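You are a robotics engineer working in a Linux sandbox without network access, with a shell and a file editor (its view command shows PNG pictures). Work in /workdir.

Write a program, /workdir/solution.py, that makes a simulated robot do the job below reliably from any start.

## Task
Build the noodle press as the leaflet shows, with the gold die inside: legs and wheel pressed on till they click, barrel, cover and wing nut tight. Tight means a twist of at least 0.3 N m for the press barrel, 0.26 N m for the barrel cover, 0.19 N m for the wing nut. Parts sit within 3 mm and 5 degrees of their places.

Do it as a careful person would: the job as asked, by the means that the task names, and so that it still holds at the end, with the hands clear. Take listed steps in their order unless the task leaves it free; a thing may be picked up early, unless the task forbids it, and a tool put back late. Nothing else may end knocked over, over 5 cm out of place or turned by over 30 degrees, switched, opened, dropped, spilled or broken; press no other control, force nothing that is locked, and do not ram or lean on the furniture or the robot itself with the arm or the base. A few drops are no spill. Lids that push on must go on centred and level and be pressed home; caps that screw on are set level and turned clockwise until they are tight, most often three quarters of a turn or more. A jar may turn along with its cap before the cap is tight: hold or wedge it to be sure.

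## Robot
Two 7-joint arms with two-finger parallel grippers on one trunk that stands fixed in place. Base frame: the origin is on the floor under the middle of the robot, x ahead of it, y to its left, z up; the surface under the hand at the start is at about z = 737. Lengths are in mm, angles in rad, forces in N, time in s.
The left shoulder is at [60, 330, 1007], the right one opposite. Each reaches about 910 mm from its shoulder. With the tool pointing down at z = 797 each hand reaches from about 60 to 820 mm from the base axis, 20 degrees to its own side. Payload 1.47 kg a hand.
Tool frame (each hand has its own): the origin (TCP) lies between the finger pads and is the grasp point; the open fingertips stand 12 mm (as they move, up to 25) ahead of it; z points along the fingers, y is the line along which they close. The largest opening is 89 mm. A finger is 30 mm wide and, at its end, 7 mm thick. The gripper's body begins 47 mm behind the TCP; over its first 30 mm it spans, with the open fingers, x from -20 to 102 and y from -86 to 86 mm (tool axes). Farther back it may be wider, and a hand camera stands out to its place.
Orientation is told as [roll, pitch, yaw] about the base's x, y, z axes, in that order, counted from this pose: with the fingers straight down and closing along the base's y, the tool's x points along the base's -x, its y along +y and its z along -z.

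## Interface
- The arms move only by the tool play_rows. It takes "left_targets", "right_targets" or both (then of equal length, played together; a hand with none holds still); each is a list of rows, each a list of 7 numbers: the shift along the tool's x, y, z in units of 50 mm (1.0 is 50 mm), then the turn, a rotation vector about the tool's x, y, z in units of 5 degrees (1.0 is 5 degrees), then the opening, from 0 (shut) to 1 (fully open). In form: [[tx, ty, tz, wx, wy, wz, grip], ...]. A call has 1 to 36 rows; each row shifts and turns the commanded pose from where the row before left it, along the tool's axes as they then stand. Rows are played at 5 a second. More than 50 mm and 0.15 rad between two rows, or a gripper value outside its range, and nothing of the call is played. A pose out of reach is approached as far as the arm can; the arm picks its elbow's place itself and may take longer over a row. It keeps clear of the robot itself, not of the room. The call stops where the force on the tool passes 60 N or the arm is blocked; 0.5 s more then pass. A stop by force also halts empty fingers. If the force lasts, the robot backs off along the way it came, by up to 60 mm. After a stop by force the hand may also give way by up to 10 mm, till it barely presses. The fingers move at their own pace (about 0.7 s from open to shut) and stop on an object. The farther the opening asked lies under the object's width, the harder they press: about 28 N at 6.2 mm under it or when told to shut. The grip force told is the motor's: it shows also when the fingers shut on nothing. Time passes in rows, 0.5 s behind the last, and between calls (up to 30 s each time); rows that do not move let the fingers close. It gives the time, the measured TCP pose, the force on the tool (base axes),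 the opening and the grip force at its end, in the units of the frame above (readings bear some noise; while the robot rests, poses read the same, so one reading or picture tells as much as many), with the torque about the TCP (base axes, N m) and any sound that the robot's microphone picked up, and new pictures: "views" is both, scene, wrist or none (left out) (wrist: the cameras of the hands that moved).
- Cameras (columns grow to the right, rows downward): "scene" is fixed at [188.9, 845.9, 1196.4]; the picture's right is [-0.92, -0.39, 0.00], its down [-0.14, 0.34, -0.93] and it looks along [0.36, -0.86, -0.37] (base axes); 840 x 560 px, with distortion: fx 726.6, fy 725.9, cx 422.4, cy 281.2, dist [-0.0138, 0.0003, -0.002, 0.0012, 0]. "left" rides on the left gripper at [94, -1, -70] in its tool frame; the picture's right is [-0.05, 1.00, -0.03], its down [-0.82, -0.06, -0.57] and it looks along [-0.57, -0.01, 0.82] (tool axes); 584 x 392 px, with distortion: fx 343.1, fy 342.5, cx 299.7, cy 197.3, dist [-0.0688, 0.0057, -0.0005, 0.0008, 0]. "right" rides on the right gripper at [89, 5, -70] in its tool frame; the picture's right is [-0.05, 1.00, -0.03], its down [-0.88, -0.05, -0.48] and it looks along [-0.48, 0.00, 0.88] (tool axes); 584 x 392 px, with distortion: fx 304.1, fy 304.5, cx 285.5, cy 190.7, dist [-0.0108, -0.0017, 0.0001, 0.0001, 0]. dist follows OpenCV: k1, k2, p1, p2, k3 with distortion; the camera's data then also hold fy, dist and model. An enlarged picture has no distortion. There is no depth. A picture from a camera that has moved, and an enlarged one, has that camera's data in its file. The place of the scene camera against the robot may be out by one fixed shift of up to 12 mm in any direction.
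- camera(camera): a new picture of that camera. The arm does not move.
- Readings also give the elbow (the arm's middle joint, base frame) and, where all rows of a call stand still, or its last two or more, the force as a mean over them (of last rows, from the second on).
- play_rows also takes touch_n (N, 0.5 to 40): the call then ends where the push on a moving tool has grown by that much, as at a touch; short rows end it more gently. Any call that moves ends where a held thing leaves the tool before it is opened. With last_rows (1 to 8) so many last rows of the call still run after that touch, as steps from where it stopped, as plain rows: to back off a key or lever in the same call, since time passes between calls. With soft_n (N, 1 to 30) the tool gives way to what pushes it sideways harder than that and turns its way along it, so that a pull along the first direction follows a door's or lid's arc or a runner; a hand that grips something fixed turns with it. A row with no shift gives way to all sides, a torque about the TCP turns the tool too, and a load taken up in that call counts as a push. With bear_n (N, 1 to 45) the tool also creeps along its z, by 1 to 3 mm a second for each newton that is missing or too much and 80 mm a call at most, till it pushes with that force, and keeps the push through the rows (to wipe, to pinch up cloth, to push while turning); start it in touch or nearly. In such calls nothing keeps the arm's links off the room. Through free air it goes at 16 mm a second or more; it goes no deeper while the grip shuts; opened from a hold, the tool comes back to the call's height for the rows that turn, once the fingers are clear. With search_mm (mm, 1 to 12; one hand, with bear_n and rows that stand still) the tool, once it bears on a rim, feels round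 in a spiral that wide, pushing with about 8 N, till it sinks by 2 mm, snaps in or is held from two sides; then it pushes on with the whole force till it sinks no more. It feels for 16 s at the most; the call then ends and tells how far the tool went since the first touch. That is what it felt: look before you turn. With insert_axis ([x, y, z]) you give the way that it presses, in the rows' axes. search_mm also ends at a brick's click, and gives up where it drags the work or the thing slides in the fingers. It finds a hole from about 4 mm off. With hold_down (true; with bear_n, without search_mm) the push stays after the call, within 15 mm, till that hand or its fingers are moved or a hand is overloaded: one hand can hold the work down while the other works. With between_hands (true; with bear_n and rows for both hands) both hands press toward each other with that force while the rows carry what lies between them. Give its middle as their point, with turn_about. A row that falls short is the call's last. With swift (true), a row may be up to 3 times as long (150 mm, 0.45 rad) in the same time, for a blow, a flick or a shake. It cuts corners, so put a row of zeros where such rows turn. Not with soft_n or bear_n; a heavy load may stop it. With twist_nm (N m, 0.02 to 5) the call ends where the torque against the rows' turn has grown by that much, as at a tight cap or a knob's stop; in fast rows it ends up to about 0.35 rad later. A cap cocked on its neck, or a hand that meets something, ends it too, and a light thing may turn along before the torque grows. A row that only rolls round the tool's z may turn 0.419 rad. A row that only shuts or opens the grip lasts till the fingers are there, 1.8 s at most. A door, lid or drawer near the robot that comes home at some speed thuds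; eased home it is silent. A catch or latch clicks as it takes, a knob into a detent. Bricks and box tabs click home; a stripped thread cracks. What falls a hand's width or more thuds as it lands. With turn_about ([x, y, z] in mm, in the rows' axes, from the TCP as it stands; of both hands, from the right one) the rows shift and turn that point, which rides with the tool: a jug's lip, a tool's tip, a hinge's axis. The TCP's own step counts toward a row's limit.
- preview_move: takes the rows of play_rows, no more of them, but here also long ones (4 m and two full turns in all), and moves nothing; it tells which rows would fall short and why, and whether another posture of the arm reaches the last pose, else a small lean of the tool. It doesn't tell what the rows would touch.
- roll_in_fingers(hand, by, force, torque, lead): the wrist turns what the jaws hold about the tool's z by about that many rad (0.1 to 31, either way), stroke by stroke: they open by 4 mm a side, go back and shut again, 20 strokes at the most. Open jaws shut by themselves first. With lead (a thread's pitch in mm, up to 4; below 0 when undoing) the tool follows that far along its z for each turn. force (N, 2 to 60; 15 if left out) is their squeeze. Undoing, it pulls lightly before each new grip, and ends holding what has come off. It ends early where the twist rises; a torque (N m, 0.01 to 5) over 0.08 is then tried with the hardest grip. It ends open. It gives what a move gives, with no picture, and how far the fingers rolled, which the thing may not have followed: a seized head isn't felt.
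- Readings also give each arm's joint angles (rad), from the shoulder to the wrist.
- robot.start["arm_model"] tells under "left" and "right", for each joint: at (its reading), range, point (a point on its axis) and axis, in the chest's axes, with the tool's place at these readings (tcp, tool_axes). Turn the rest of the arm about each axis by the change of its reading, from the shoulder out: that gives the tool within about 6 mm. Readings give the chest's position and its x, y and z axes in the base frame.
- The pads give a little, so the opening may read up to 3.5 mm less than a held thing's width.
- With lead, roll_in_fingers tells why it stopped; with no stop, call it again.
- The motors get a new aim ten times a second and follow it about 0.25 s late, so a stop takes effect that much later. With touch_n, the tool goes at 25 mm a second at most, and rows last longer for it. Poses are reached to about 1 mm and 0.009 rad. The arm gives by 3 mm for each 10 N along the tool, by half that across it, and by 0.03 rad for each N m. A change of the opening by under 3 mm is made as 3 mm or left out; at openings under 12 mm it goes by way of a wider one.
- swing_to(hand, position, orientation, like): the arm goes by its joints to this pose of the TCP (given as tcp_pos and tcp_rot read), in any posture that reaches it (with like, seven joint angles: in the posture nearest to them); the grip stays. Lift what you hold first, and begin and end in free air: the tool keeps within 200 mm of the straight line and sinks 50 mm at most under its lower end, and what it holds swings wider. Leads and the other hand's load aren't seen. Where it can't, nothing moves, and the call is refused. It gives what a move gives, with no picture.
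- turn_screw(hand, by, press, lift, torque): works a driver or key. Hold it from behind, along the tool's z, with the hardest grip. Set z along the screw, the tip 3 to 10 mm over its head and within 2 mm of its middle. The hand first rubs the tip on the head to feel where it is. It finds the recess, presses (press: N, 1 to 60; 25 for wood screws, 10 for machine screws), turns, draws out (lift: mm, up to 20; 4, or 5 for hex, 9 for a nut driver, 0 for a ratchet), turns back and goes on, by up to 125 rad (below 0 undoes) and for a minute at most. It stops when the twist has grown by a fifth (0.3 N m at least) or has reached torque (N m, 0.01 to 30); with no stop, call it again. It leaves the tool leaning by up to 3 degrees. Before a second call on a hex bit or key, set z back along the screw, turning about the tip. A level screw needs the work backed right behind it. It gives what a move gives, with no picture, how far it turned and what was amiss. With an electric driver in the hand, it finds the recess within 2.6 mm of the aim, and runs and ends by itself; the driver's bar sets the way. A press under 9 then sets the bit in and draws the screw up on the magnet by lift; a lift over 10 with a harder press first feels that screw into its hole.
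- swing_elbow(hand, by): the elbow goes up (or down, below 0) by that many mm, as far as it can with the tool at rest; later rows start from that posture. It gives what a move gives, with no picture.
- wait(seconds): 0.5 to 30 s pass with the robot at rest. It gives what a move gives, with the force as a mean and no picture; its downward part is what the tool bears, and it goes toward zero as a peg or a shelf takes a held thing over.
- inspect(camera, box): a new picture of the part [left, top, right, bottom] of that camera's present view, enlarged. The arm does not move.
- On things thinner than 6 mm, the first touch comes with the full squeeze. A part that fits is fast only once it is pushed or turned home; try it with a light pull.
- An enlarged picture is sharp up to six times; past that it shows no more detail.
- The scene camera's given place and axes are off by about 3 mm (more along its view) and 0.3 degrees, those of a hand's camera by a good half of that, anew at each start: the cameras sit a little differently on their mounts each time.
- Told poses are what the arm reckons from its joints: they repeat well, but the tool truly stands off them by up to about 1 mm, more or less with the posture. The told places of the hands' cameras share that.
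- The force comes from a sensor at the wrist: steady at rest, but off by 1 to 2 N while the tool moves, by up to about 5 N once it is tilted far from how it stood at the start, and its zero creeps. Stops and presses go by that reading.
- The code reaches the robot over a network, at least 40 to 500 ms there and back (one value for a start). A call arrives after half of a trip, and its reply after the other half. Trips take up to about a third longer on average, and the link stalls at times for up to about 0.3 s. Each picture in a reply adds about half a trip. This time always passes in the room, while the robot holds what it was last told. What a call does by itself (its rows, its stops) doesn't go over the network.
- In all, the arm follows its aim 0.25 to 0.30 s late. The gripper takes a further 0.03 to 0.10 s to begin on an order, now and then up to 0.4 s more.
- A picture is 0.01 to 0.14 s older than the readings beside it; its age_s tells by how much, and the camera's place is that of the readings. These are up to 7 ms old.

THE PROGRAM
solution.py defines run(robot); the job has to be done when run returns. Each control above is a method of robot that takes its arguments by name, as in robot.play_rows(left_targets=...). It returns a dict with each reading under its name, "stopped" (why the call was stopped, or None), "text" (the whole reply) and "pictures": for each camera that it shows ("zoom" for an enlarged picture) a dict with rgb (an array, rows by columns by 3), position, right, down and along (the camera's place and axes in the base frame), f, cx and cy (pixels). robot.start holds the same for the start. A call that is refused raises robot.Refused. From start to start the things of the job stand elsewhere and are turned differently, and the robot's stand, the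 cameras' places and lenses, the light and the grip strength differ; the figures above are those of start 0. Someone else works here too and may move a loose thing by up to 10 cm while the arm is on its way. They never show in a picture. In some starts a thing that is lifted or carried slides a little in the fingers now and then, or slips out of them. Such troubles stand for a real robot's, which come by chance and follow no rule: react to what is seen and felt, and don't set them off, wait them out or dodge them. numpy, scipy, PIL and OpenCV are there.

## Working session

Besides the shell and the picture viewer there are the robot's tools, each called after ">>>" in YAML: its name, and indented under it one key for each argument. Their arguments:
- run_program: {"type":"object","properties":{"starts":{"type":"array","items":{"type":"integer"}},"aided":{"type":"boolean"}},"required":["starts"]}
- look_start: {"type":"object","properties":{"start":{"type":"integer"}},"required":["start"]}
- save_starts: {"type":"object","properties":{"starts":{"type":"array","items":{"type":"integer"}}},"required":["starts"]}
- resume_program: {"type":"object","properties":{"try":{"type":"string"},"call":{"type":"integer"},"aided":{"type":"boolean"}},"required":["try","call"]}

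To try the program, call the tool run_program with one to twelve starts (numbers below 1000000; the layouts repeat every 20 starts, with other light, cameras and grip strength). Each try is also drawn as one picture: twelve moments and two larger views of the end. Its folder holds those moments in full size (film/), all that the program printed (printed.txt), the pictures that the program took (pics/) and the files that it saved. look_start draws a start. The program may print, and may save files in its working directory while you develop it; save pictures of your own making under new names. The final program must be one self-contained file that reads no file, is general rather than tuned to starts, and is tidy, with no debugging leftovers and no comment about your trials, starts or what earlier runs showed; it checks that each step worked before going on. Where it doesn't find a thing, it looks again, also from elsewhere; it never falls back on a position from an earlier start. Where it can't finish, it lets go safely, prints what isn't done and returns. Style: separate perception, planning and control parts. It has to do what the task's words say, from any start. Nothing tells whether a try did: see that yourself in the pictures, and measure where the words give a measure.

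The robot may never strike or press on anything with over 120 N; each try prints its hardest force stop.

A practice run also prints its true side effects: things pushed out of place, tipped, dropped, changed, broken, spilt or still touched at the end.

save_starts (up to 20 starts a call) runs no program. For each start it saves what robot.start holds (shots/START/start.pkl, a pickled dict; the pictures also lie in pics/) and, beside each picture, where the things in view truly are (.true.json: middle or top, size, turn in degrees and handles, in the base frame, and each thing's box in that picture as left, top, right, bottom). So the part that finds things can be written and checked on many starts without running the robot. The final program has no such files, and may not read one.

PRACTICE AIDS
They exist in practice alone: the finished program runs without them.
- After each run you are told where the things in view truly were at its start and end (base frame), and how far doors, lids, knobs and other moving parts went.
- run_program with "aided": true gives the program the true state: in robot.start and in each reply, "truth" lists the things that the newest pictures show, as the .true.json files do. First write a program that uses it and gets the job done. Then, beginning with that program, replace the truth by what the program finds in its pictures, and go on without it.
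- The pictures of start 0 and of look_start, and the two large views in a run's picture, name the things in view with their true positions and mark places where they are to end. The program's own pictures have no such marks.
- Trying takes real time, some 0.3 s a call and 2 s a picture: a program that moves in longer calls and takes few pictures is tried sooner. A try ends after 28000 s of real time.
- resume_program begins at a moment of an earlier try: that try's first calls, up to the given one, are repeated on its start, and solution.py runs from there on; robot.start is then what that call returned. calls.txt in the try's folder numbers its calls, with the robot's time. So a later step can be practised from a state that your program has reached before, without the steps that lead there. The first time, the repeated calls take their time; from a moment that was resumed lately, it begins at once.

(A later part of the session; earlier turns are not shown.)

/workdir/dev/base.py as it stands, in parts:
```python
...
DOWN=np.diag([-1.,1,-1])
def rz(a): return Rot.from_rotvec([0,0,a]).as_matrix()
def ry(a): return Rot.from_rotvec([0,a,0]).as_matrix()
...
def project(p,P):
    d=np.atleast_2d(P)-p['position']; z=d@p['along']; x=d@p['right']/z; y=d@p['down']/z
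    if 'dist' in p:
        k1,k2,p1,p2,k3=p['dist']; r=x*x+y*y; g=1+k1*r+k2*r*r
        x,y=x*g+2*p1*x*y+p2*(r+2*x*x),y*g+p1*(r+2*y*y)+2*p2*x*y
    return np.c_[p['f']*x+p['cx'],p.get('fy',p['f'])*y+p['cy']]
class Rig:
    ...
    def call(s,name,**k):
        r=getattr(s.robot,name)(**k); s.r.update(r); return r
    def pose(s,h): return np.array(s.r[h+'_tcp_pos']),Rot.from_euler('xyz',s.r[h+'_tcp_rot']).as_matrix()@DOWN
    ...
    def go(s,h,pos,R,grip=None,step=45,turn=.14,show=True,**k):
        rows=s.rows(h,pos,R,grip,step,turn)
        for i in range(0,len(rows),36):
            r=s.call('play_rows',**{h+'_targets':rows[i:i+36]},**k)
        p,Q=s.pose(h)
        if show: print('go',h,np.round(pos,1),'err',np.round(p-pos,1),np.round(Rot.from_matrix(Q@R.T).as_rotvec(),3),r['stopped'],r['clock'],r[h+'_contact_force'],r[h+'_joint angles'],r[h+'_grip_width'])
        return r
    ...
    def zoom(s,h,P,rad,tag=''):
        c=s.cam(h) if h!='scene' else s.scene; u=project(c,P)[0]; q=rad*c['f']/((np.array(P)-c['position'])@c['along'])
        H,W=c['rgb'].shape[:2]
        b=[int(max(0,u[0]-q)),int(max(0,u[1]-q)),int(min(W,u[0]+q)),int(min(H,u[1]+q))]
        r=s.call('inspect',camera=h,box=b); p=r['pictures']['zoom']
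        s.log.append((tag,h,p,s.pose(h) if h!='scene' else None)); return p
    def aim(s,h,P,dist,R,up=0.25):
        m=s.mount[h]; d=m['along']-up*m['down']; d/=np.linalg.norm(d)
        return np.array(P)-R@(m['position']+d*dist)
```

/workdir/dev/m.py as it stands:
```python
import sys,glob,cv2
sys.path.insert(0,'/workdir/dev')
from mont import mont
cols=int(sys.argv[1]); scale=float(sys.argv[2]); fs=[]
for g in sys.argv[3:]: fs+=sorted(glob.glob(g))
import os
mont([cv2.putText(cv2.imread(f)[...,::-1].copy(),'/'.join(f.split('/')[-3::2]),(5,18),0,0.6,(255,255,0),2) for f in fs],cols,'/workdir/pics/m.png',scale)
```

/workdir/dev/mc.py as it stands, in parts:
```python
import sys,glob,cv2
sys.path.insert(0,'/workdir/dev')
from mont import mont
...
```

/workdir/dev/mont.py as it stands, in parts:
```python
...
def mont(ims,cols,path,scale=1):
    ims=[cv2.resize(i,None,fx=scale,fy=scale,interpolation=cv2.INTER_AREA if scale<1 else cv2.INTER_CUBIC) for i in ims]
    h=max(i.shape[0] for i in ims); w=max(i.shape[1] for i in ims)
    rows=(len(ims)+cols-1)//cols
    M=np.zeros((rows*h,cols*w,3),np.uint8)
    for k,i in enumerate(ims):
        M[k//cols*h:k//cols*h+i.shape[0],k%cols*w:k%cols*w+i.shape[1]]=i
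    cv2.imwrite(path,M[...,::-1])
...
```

>>> run_program:
  starts: [0]
  aided: true

```text
start 0: the program ran to its end; ended at 48 s after 45 calls; force stops 0; side effects: none; picture: runs/006_start0/film.png
truly, at the start (base frame, mm): catch bowl middle [678.0, 380.0, 764.0], turned 148.0 degrees; collar plate middle [603.0, 194.0, 768.0], turned 96.0 degrees; gold noodle die middle [485.0, -203.0, 760.0], turned -86.0 degrees; sealing ring middle [533.0, 336.0, 758.0], turned -86.0 degrees; press piston middle [679.0, -228.0, 809.0], turned 114.0 degrees; washer middle [572.0, -220.0, 756.0], turned -105.0 degrees; white noodle die middle [480.0, -131.0, 760.0], turned -86.0 degrees; black noodle die middle [496.0, -266.0, 760.0], turned 10.0 degrees; press leg middle [452.0, 264.0, 788.0], turned 88.0 degrees; press leg middle [455.0, 216.0, 788.0], turned 6.0 degrees; press leg middle [436.0, 184.0, 785.0], turned -170.0 degrees; press leg middle [440.0, 113.0, 785.0], turned -177.0 degrees; press barrel middle [421.0, -18.0, 771.0], turned 121.0 degrees; barrel cover middle [666.0, -298.0, 759.0], turned -122.0 degrees; hand wheel middle [584.0, -289.0, 757.0], turned 132.0 degrees; wing nut middle [547.0, -167.0, 754.0], turned -171.0 degrees
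truly, at the end (base frame, mm): catch bowl middle [678.0, 380.0, 764.0], turned 148.0 degrees; collar plate middle [603.0, 194.0, 768.0], turned 96.0 degrees; gold noodle die middle [485.0, -203.0, 760.0], turned -86.0 degrees; sealing ring middle [533.0, 336.0, 758.0], turned -86.0 degrees; press piston middle [679.0, -228.0, 809.0], turned 114.0 degrees; washer middle [572.0, -220.0, 756.0], turned -105.0 degrees; white noodle die middle [480.0, -131.0, 760.0], turned -86.0 degrees; black noodle die middle [496.0, -266.0, 760.0], turned 10.0 degrees; press leg middle [452.0, 264.0, 788.0], turned 88.0 degrees; press leg middle [455.0, 216.0, 788.0], turned 6.0 degrees; press leg middle [436.0, 184.0, 785.0], turned -170.0 degrees; press leg middle [440.0, 113.0, 785.0], turned -177.0 degrees; press barrel middle [421.0, -18.0, 771.0], turned 121.0 degrees; barrel cover middle [666.0, -298.0, 759.0], turned -122.0 degrees; hand wheel middle [584.0, -289.0, 757.0], turned 132.0 degrees; wing nut middle [547.0, -167.0, 754.0], turned -171.0 degrees
-19.8] [ 0.     0.    -0.001] 18.5 [0.0, 0.1, 0.2] [0.0, -0.01, -0.01]
z10 [ -0.6   0.1 -29.6] [ 0.003  0.001 -0.001] 19.6 [-0.2, 0.1, 0.2] [0.0, -0.03, -0.02]
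z10 [ -0.4   0.  -40.2] [ 0.001  0.002 -0.001] 20.6 [0.0, 0.0, -0.1] [0.01, 0.0, -0.01]
-z10 [ -0.2  -0.2 -29.6] [ 0.002 -0.001 -0.001] 21.7 [-0.1, 0.4, 0.1] [-0.05, -0.02, -0.02]
-z10 [  0.5  -0.1 -19.5] [ 0.002 -0.001 -0.001] 22.8 [-0.3, 0.4, 0.2] [-0.05, -0.05, -0.01]
-z10 [ 0.2  0.2 -9.5] [ 0.003  0.001 -0.001] 23.9 [-0.4, -0.2, -0.4] [0.04, -0.04, -0.02]
-z10 [0.4 0.  0.1] [ 0.002 -0.001 -0.001] 25.0 [-0.1, 0.2, 0.1] [-0.03, -0.02, -0.03]
go right [ 480. -150.  950.] err [-0.7  0.  -0.2] [0.002 0.    0.005] None 26.5 [-0.1, 0.0, 0.2] [1.011, -0.031, -0.6, 2.122, -0.019, 1.045, -2.726] 88.8
go right [ 480. -150.  950.] err [ 0.2  0.5 -0.2] [0.002 0.    0.002] None 27.3 [0.1, 0.1, 0.2] [1.011, -0.028, -0.6, 2.119, -0.017, 1.045, -2.724] 88.8
go left [ 450  200 1000] err [-0.2 -0.3  0. ] [-0.002  0.004  0.005] None 30.4 [-0.1, -0.3, -0.1] [0.949, -0.258, -0.572, 2.169, -0.147, 1.197, -1.119] 88.8
go left [478.1  78.2 998.4] err [-0.6 -0.7 -0.9] [-0.004  0.    -0.009] None 33.9 [0.6, 1.3, 0.2] [1.951, -1.072, -1.799, 2.318, 1.112, 0.937, -2.506] 88.8
go right [ 480. -150.  950.] err [-0.5 -0.1 -0.7] [ 0.     0.002 -0.005] None 36.1 [-0.1, -0.1, 0.1] [1.007, -0.028, -0.599, 2.119, -0.017, 1.047, -2.719] 0.0
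go right [ 480. -150.  950.] err [ 0.  -0.1  0.7] [-0.002  0.002 -0.001] None 39.5 [-0.2, -0.3, 0.2] [0.932, -0.026, -0.524, 2.115, -0.016, 1.052, -1.152] 88.8
go right [ 480. -150.  950.] err [-0.1 -0.2  0.7] [-0.002  0.002  0.002] None 40.4 [-0.2, -0.2, 0.2] [0.932, -0.026, -0.524, 2.115, -0.016, 1.052, -1.154] 88.8
go right [ 480. -150.  950.] err [ 0.  -0.5 -0.4] [ 0.002 -0.007  0.002] None 41.3 [-0.3, 0.0, 0.0] [0.932, -0.033, -0.524, 2.126, -0.021, 1.037, -1.152] 88.8
go right [ 480. -150.  950.] err [-0.3  0.8  0.1] [-0.002  0.001  0.002] None 42.5 [0.0, -0.1, -0.3] [0.934, -0.026, -0.522, 2.117, -0.016, 1.049, -1.152] 67.0
go right [ 480. -150.  950.] err [ 0.1 -0.3 -0.1] [-0.002  0.001 -0.   ] None 44.2 [-0.2, 0.0, 0.0] [0.932, -0.024, -0.524, 2.117, -0.016, 1.049, -1.155] 44.8
go right [ 480. -150.  950.] err [ 0.1 -0.3 -0.1] [-0.002  0.001 -0.   ] None 46.0 [-0.3, 0.0, -0.1] [0.932, -0.024, -0.524, 2.117, -0.016, 1.049, -1.155] 22.9
go right [ 480. -150.  950.] err [-0.1 -0.3 -0.2] [ 0.009 -0.004 -0.   ] None 47.8 [0.0, 0.2, 0.0] [0.93, -0.033, -0.524, 2.128, -0.01, 1.037, -1.159] 0.0
```

```bash
cd /workdir; head -20 runs/006_start0/printed.txt | cut -c1-150;  python3 dev/m.py 3 0.9 'runs/006_start0/pics/0[3-4]*_zoom.png' 'runs/006_start0/pics/04[04]_right.png' 'runs/006_start0/pics/036_right.png'
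```

```text
go right [ 480. -150.  950.] err [ 0.4 -0.1 -0.5] [ 0.001  0.003 -0.004] None 1.4 [-0.2, -0.1, 0.1] [1.038, -0.024, -0.632, 2.115, -0.014, 1.049, -2.2
wait [ 0.1  0.2 -0.1] [ 0.003  0.001 -0.001] 3.1 [-0.1, 0.2, 0.2] [-0.04, -0.01, -0.01]
wait [ 0.1  0.2 -0.1] [ 0.003  0.001 -0.001] 4.8 [-0.1, 0.2, 0.3] [-0.03, -0.01, 0.0]
zero [ 0.1  0.2 -0.1] [ 0.003  0.001 -0.001] 5.7 [0.0, 0.2, 0.2] [-0.02, 0.01, -0.01]
zero [ 0.1  0.1 -0.1] [ 0.003  0.001 -0.001] 6.5 [-0.1, 0.2, 0.2] [-0.02, -0.01, -0.01]
go right [ 480. -150.  950.] err [ 0.1  0.1 -0.1] [ 0.003  0.001 -0.001] None 7.4 [-0.1, 0.2, 0.1] [1.04, -0.028, -0.63, 2.119, -0.017, 1.045, -2.222]
go right [ 480. -150.  950.] err [ 0.   0.2 -0.1] [-0.007 -0.002 -0.001] None 8.3 [-0.6, 0.2, 0.3] [1.042, -0.028, -0.627, 2.119, -0.028, 1.045, -2.21
go right [ 480. -150.  950.] err [ 0.1  0.1 -0.1] [ 0.003  0.001 -0.001] None 9.2 [-0.4, 0.2, 0.5] [1.04, -0.028, -0.63, 2.119, -0.017, 1.045, -2.222]
x.3 [ 0.1  0.2 -0.1] [ 0.003  0.001 -0.001] 10.1 [-0.4, 0.2, 0.5] [-0.02, -0.07, -0.02]
x.3 [-0.9  0.1 -0.5] [ 0.002 -0.001 -0.001] 10.9 [-0.2, 0.0, -0.1] [0.0, -0.03, -0.02]
x.3 [-0.9  0.1 -0.4] [ 0.003  0.001 -0.001] 11.8 [-0.2, 0.0, -0.2] [-0.01, -0.03, -0.02]
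x.3 [-0.9  0.1 -0.4] [ 0.003  0.001 -0.001] 12.7 [-0.2, 0.0, -0.1] [-0.01, -0.03, -0.02]
-x.3 [-0.9  0.1 -0.4] [ 0.003  0.001 -0.001] 13.6 [-0.1, 0.1, -0.1] [-0.01, -0.01, -0.02]
-x.3 [-0.9  0.1 -0.4] [ 0.003  0.001 -0.001] 14.5 [-0.2, 0.1, -0.1] [-0.02, -0.02, -0.02]
-x.3 [-0.9  0.1 -0.5] [ 0.003  0.001 -0.001] 15.4 [-0.1, 0.1, -0.2] [-0.02, -0.02, -0.02]
-x.3 [-0.1  0.5 -0.2] [ 0.003  0.001 -0.001] 16.3 [-0.2, 0.1, -0.1] [-0.01, -0.04, -0.02]
z10 [-0.1  0.3 -9.5] [ 0.001  0.002 -0.001] 17.4 [-0.1, 0.1, 0.3] [0.0, -0.02, -0.01]
z10 [ -0.2   0.2 -19.8] [ 0.     0.    -0.001] 18.5 [0.0, 0.1, 0.2] [0.0, -0.01, -0.01]
z10 [ -0.6   0.1 -29.6] [ 0.003  0.001 -0.001] 19.6 [-0.2, 0.1, 0.2] [0.0, -0.03, -0.02]
z10 [ -0.4   0.  -40.2] [ 0.001  0.002 -0.001] 20.6 [0.0, 0.0, -0.1] [0.01, 0.0, -0.01]
```

View /workdir/pics/m.png

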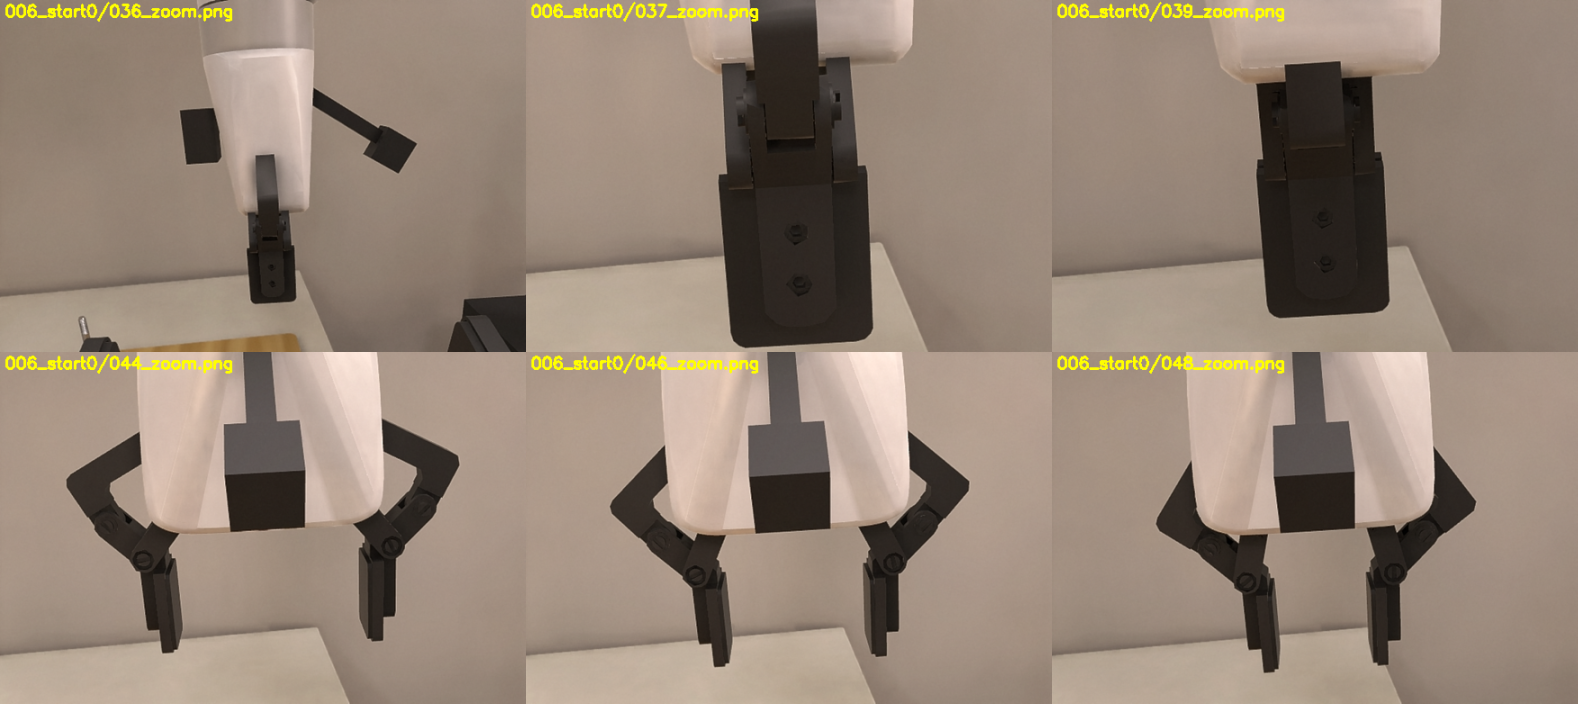

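```bash
cd /workdir; cat dev/base.py - > solution.py <<'E'
def run(robot):
    g=Rig(robot)
    T={}
    for t in robot.start['truth']: T.setdefault(t['name'],t)
    B=np.array([545,-45,772.])
    for h,sg in (('right',-1),('left',1)):
        for yaw,lean,d in [(15,0,300),(15,25,300),(100,0,300),(100,25,330),(180,5,330),(270,0,330),(270,25,300),(150,10,330),(45,-25,330)]:
            R=rz(np.radians(sg*yaw))@ry(np.radians(lean))@DOWN
            g.go(h,g.aim(h,B,d,R),R,show=False); g.call('wait',seconds=1.2); print(g.r[h+'_joint angles'],g.r[h+'_tcp_pos'],g.r['stopped'])
            g.zoom(h,B,85,'base')
        if h=='right':
            names=['barrel cover','press piston','hand wheel','washer','wing nut','gold noodle die','black noodle die','white noodle die','press barrel']; c=[470,-310,770]
        else:
            names=['collar plate','catch bowl','sealing ring','press leg']; c=[520,230,770]
        for yaw,lean in [(15,-15),(100,0),(180,15),(270,-15)]:
            R=rz(np.radians(sg*yaw))@ry(np.radians(lean))@DOWN
            g.go(h,g.aim(h,c,370,R,0.15),R,show=False); g.call('wait',seconds=1.2); print(g.r[h+'_joint angles'],g.r[h+'_tcp_pos'],g.r['stopped'])
            g.log.append(('wide',h,g.call('camera',camera=h)['pictures'][h],g.pose(h)))
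            for n in names:
                try: g.zoom(h,T[n]['centre'],max(T[n]['size'])*.6,n)
                except robot.Refused as e: print(n,e)
        g.go(h,[400,sg*330,1080],rz(sg*2.5)@DOWN,show=False)
        g.go(h,[400,sg*330,1080],rz(sg*.3)@ry(-.5)@DOWN,show=False)
        g.log.append(('leaflet',h,g.call('camera',camera=h)['pictures'][h],g.pose(h)))
    for b in ([0,0,584,392],[-50,-50,100,100],[500,300,584,392],[100.5,100.2,110.3,110.7]):
        try: p=robot.inspect(camera='left',box=b)['pictures']['zoom']; print(b,p['f'],p['cx'],p['cy'],p['rgb'].shape)
        except robot.Refused as e: print(b,e)
    pickle.dump(g.log,open('log.pkl','wb'))
E
```

```text
(no output)
```

>>> run_program:
  starts: [2]
  aided: true

```text
start 2: the program ran to its end; ended at 177 s after 140 calls; force stops 0; side effects: none; picture: runs/007_start2/film.png
truly, at the start (base frame, mm): catch bowl middle [658.0, 296.0, 776.0], turned -119.0 degrees; collar plate middle [568.0, 144.0, 780.0], turned -3.0 degrees; gold noodle die middle [369.0, -250.0, 772.0], turned 169.0 degrees; sealing ring middle [495.0, 279.0, 770.0], turned -94.0 degrees; press piston middle [553.0, -317.0, 822.0], turned 71.0 degrees; washer middle [455.0, -292.0, 768.0], turned -82.0 degrees; white noodle die middle [374.0, -188.0, 772.0], turned -94.0 degrees; black noodle die middle [363.0, -335.0, 772.0], turned -94.0 degrees; press leg middle [376.0, 216.0, 798.0], turned -41.0 degrees; press leg middle [399.0, 168.0, 801.0], turned 93.0 degrees; press leg middle [395.0, 120.0, 801.0], turned -137.0 degrees; press leg middle [392.0, 71.0, 801.0], turned 74.0 degrees; press barrel middle [551.0, -252.0, 802.0], turned -10.0 degrees; barrel cover middle [562.0, -417.0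, 771.0], turned -142.0 degrees; hand wheel middle [451.0, -370.0, 769.0], turned 94.0 degrees; wing nut middle [447.0, -245.0, 766.0], turned 15.0 degrees
truly, at the end (base frame, mm): catch bowl middle [658.0, 296.0, 776.0], turned -119.0 degrees; collar plate middle [568.0, 144.0, 780.0], turned -3.0 degrees; gold noodle die middle [369.0, -250.0, 772.0], turned 169.0 degrees; sealing ring middle [495.0, 279.0, 770.0], turned -94.0 degrees; press piston middle [553.0, -317.0, 822.0], turned 71.0 degrees; washer middle [455.0, -292.0, 768.0], turned -82.0 degrees; white noodle die middle [374.0, -188.0, 772.0], turned -94.0 degrees; black noodle die middle [363.0, -335.0, 772.0], turned -94.0 degrees; press leg middle [376.0, 216.0, 798.0], turned -41.0 degrees; press leg middle [399.0, 168.0, 801.0], turned 93.0 degrees; press leg middle [395.0, 120.0, 801.0], turned -137.0 degrees; press leg middle [392.0, 71.0, 801.0], turned 74.0 degrees; press barrel middle [551.0, -252.0, 802.0], turned -10.0 degrees; barrel cover middle [562.0, -417.0, 771.0], turned -142.0 degrees; hand wheel middle [451.0, -370.0, 769.0], turned 94.0 degrees; wing nut middle [447.0, -245.0, 766.0], turned 15.0 degrees
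[2.81, -0.555, -1.993, 1.569, -0.515, 1.354, -2.002] [540.8, -39.5, 990.0] None
[3.06, -1.044, -1.892, 0.857, -0.721, 1.85, -2.105] [601.2, -55.4, 977.8] None
[2.815, -0.6, -1.981, 1.529, -0.548, 1.379, -0.517] [550.0, -40.6, 990.1] None
[1.915, -0.614, -1.443, 2.042, -0.318, 0.942, -0.827] [534.5, -134.8, 1001.9] None
[2.784, -0.374, -2.056, 1.644, -0.405, 1.272, 0.805] [538.4, -49.7, 1019.2] None
[2.813, -0.415, -2.098, 1.573, -0.363, 1.358, 2.321] [540.0, -60.3, 1018.7] None
[3.053, -1.056, -1.555, 1.215, -1.183, 1.957, 2.721] [540.7, -8.7, 994.9] None
[2.562, -1.295, -1.141, 1.77, -1.321, 1.794, 0.759] [523.0, -63.1, 1016.8] None
[3.005, -1.164, -1.319, 1.55, -1.401, 2.047, -0.476] [479.6, 16.4, 995.8] None
[2.096, -1.726, -0.613, 2.492, -1.133, 2.286, -1.447] [346.1, -270.8, 1015.8] None
[2.185, -1.381, -0.944, 1.871, -1.154, 2.089, -0.311] [485.9, -251.7, 1041.7] None
[1.759, -1.4, -0.845, 2.225, -1.183, 1.857, 0.967] [458.7, -315.4, 1048.2] None
[1.508, -1.34, -1.073, 1.958, -0.906, 1.799, 2.098] [463.4, -436.0, 1017.3] None
[1.1, 0.661, -0.714, 1.178, 0.419, 1.443, -2.438] [556.7, -53.5, 994.0] None
[0.667, 1.051, -0.541, 0.408, 0.597, 1.869, -2.389] [594.1, -43.4, 983.7] None
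[1.251, 0.7, -0.979, 1.258, 0.564, 1.463, -1.063] [555.1, -34.0, 994.2] None
[1.442, 0.185, -1.131, 1.929, 0.66, 1.014, -1.389] [539.3, 63.3, 998.9] None
[1.574, 0.674, -1.292, 1.454, 0.621, 1.405, 0.302] [522.2, -32.0, 1022.1] None
[1.422, 0.888, -1.405, 1.206, 0.874, 1.676, 1.805] [531.9, -46.2, 1023.4] None
[0.983, 1.129, -1.175, 0.363, 0.853, 1.979, 2.138] [532.8, -98.4, 995.3] None
[1.707, 0.407, -1.244, 1.719, 0.424, 1.131, -0.152] [512.5, -11.8, 1019.1] None
[1.456, 0.714, -0.777, 1.173, 0.044, 1.429, -1.548] [480.0, -128.3, 999.9] None
[1.534, -0.747, -0.787, 2.33, -0.77, 1.335, -1.843] [415.5, 183.9, 1027.4] None
[1.449, 0.276, -1.328, 1.696, 0.274, 1.386, -1.321] [544.6, 191.1, 1048.3] None
[2.091, 0.733, -2.18, 2.185, 0.674, 1.203, -0.33] [489.4, 247.1, 1050.2] None
[1.398, 0.588, -1.881, 1.934, 0.77, 1.587, 0.934] [502.1, 343.8, 1027.7] None
[0, 0, 584, 392] 262.6 299.9 188.1 (391, 584, 3)
[-50, -50, 100, 100] -50 is not a number from 0 to 584
[500, 300, 584, 392] 1123.1 -729.5 -477.1 (391, 584, 3)
[100.5, 100.2, 110.3, 110.7] 3995.3 3243.3 1444.5 (391, 584, 3)
```

```bash
cd /workdir; ls runs/007_start2; cat > dev/ortho.py <<'E'
import sys; sys.path.insert(0,'/workdir/dev')
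from base import *
from mont import mont
def ortho(p,o,ex,ey,w,h,res,grid=0):
    xs=np.arange(-w,w,res); ys=np.arange(h,-h,-res)
    X,Y=np.meshgrid(xs,ys)
    P=np.array(o)+X.reshape(-1,1)*np.array(ex)+Y.reshape(-1,1)*np.array(ey)
    u=project(p,P).reshape(*X.shape,2).astype(np.float32)
    im=cv2.remap(p['rgb'],u[...,0],u[...,1],cv2.INTER_CUBIC)
    if grid:
        o2=im.copy()
        for v in np.arange(-(w//grid)*grid,w,grid):
            c=int(round((v+w)/res)); cv2.line(o2,(c,0),(c,9999),(0,255,255),1); cv2.putText(im,'%g'%v,(c+1,10),0,.35,(0,255,0)); cv2.putText(o2,'%g'%v,(c+1,10),0,.35,(0,255,0))
        for v in np.arange(-(h//grid)*grid,h,grid):
            c=int(round((h-v)/res)); cv2.line(o2,(0,c),(9999,c),(0,255,255),1); cv2.putText(im,'%g'%v,(1,c-1),0,.35,(0,255,0)); cv2.putText(o2,'%g'%v,(1,c-1),0,.35,(0,255,0))
        im=cv2.addWeighted(im,.75,o2,.25,0)
    return im
E
cat > /tmp/a.py <<'E'
from ortho import *
L=pickle.load(open('runs/007_start2/log.pkl','rb'))
B=[l for l in L if l[0]=='base']
ims=[ortho(B[i][2],[545,-45,772],[0,-1,0],[1,0,0],130,100,.35,10) for i in (1,3)]
W=[l for l in L if l[0] in('wide','leaflet')]
ims+=[W[i][2]['rgb'] for i in (1,4,6,9)]
mont(ims,2,'pics/m.png')
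E
export PYTHONPATH=dev; python3 /tmp/a.py
```

```text
calls.txt
film
film.png
log.pkl
pics
printed.txt
solution.pyTraceback (most recent call last):
  File "/tmp/a.py", line 1, in <module>
    from ortho import *
  File "/workdir/dev/ortho.py", line 2, in <module>
    from base import *
  File "/workdir/dev/base.py", line 1, in <module>
    import numpy as np, cv2, pickle, time
ModuleNotFoundError: No module named 'cv2'
```

View /workdir/pics/m.png

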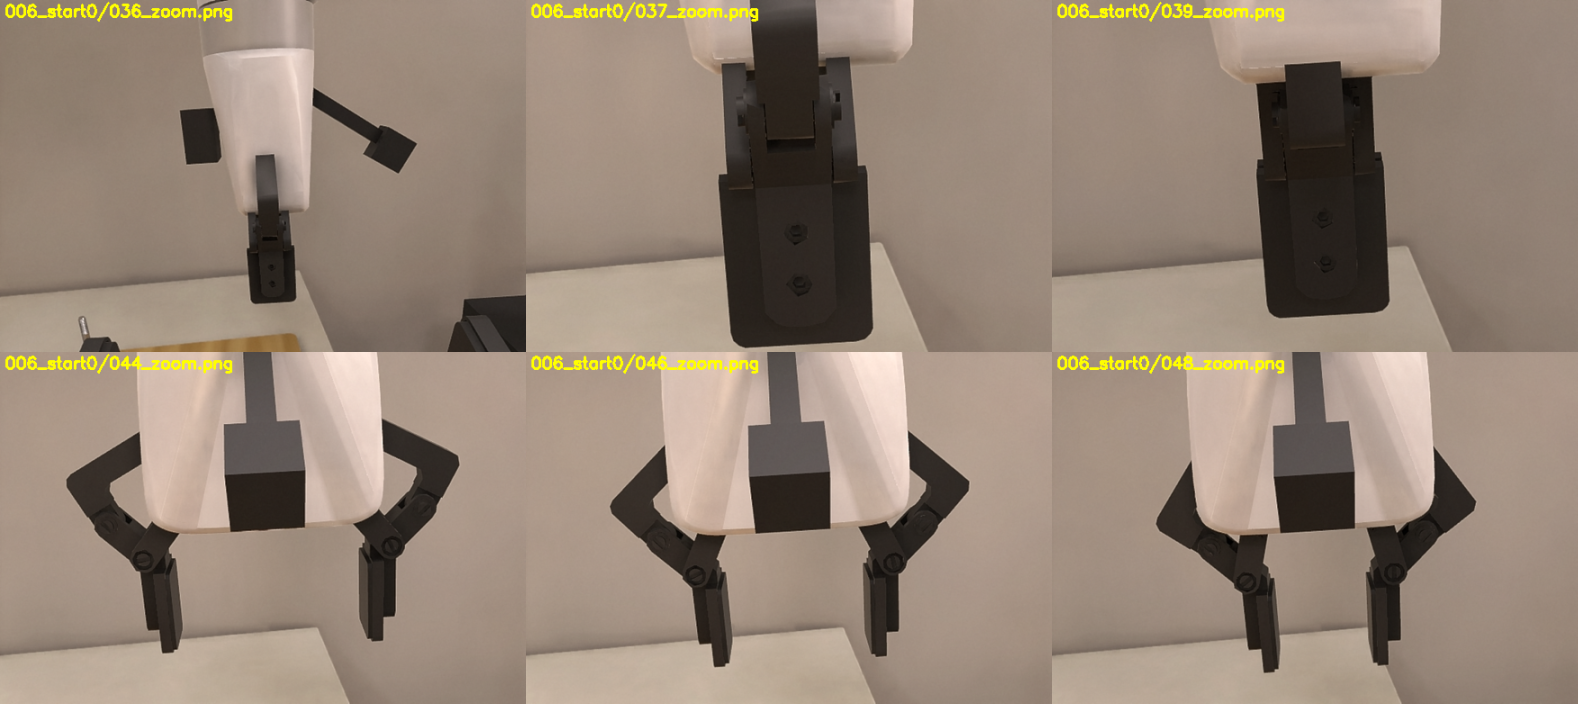

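```bash
cd /workdir; cp /tmp/a.py dev/a.py; python3 dev/a.py; python3 -c "
import cv2,numpy,scipy; print(cv2.__version__,numpy.__version__,scipy.__version__)"
```

```text
4.12.0 2.3.5 1.16.1
```

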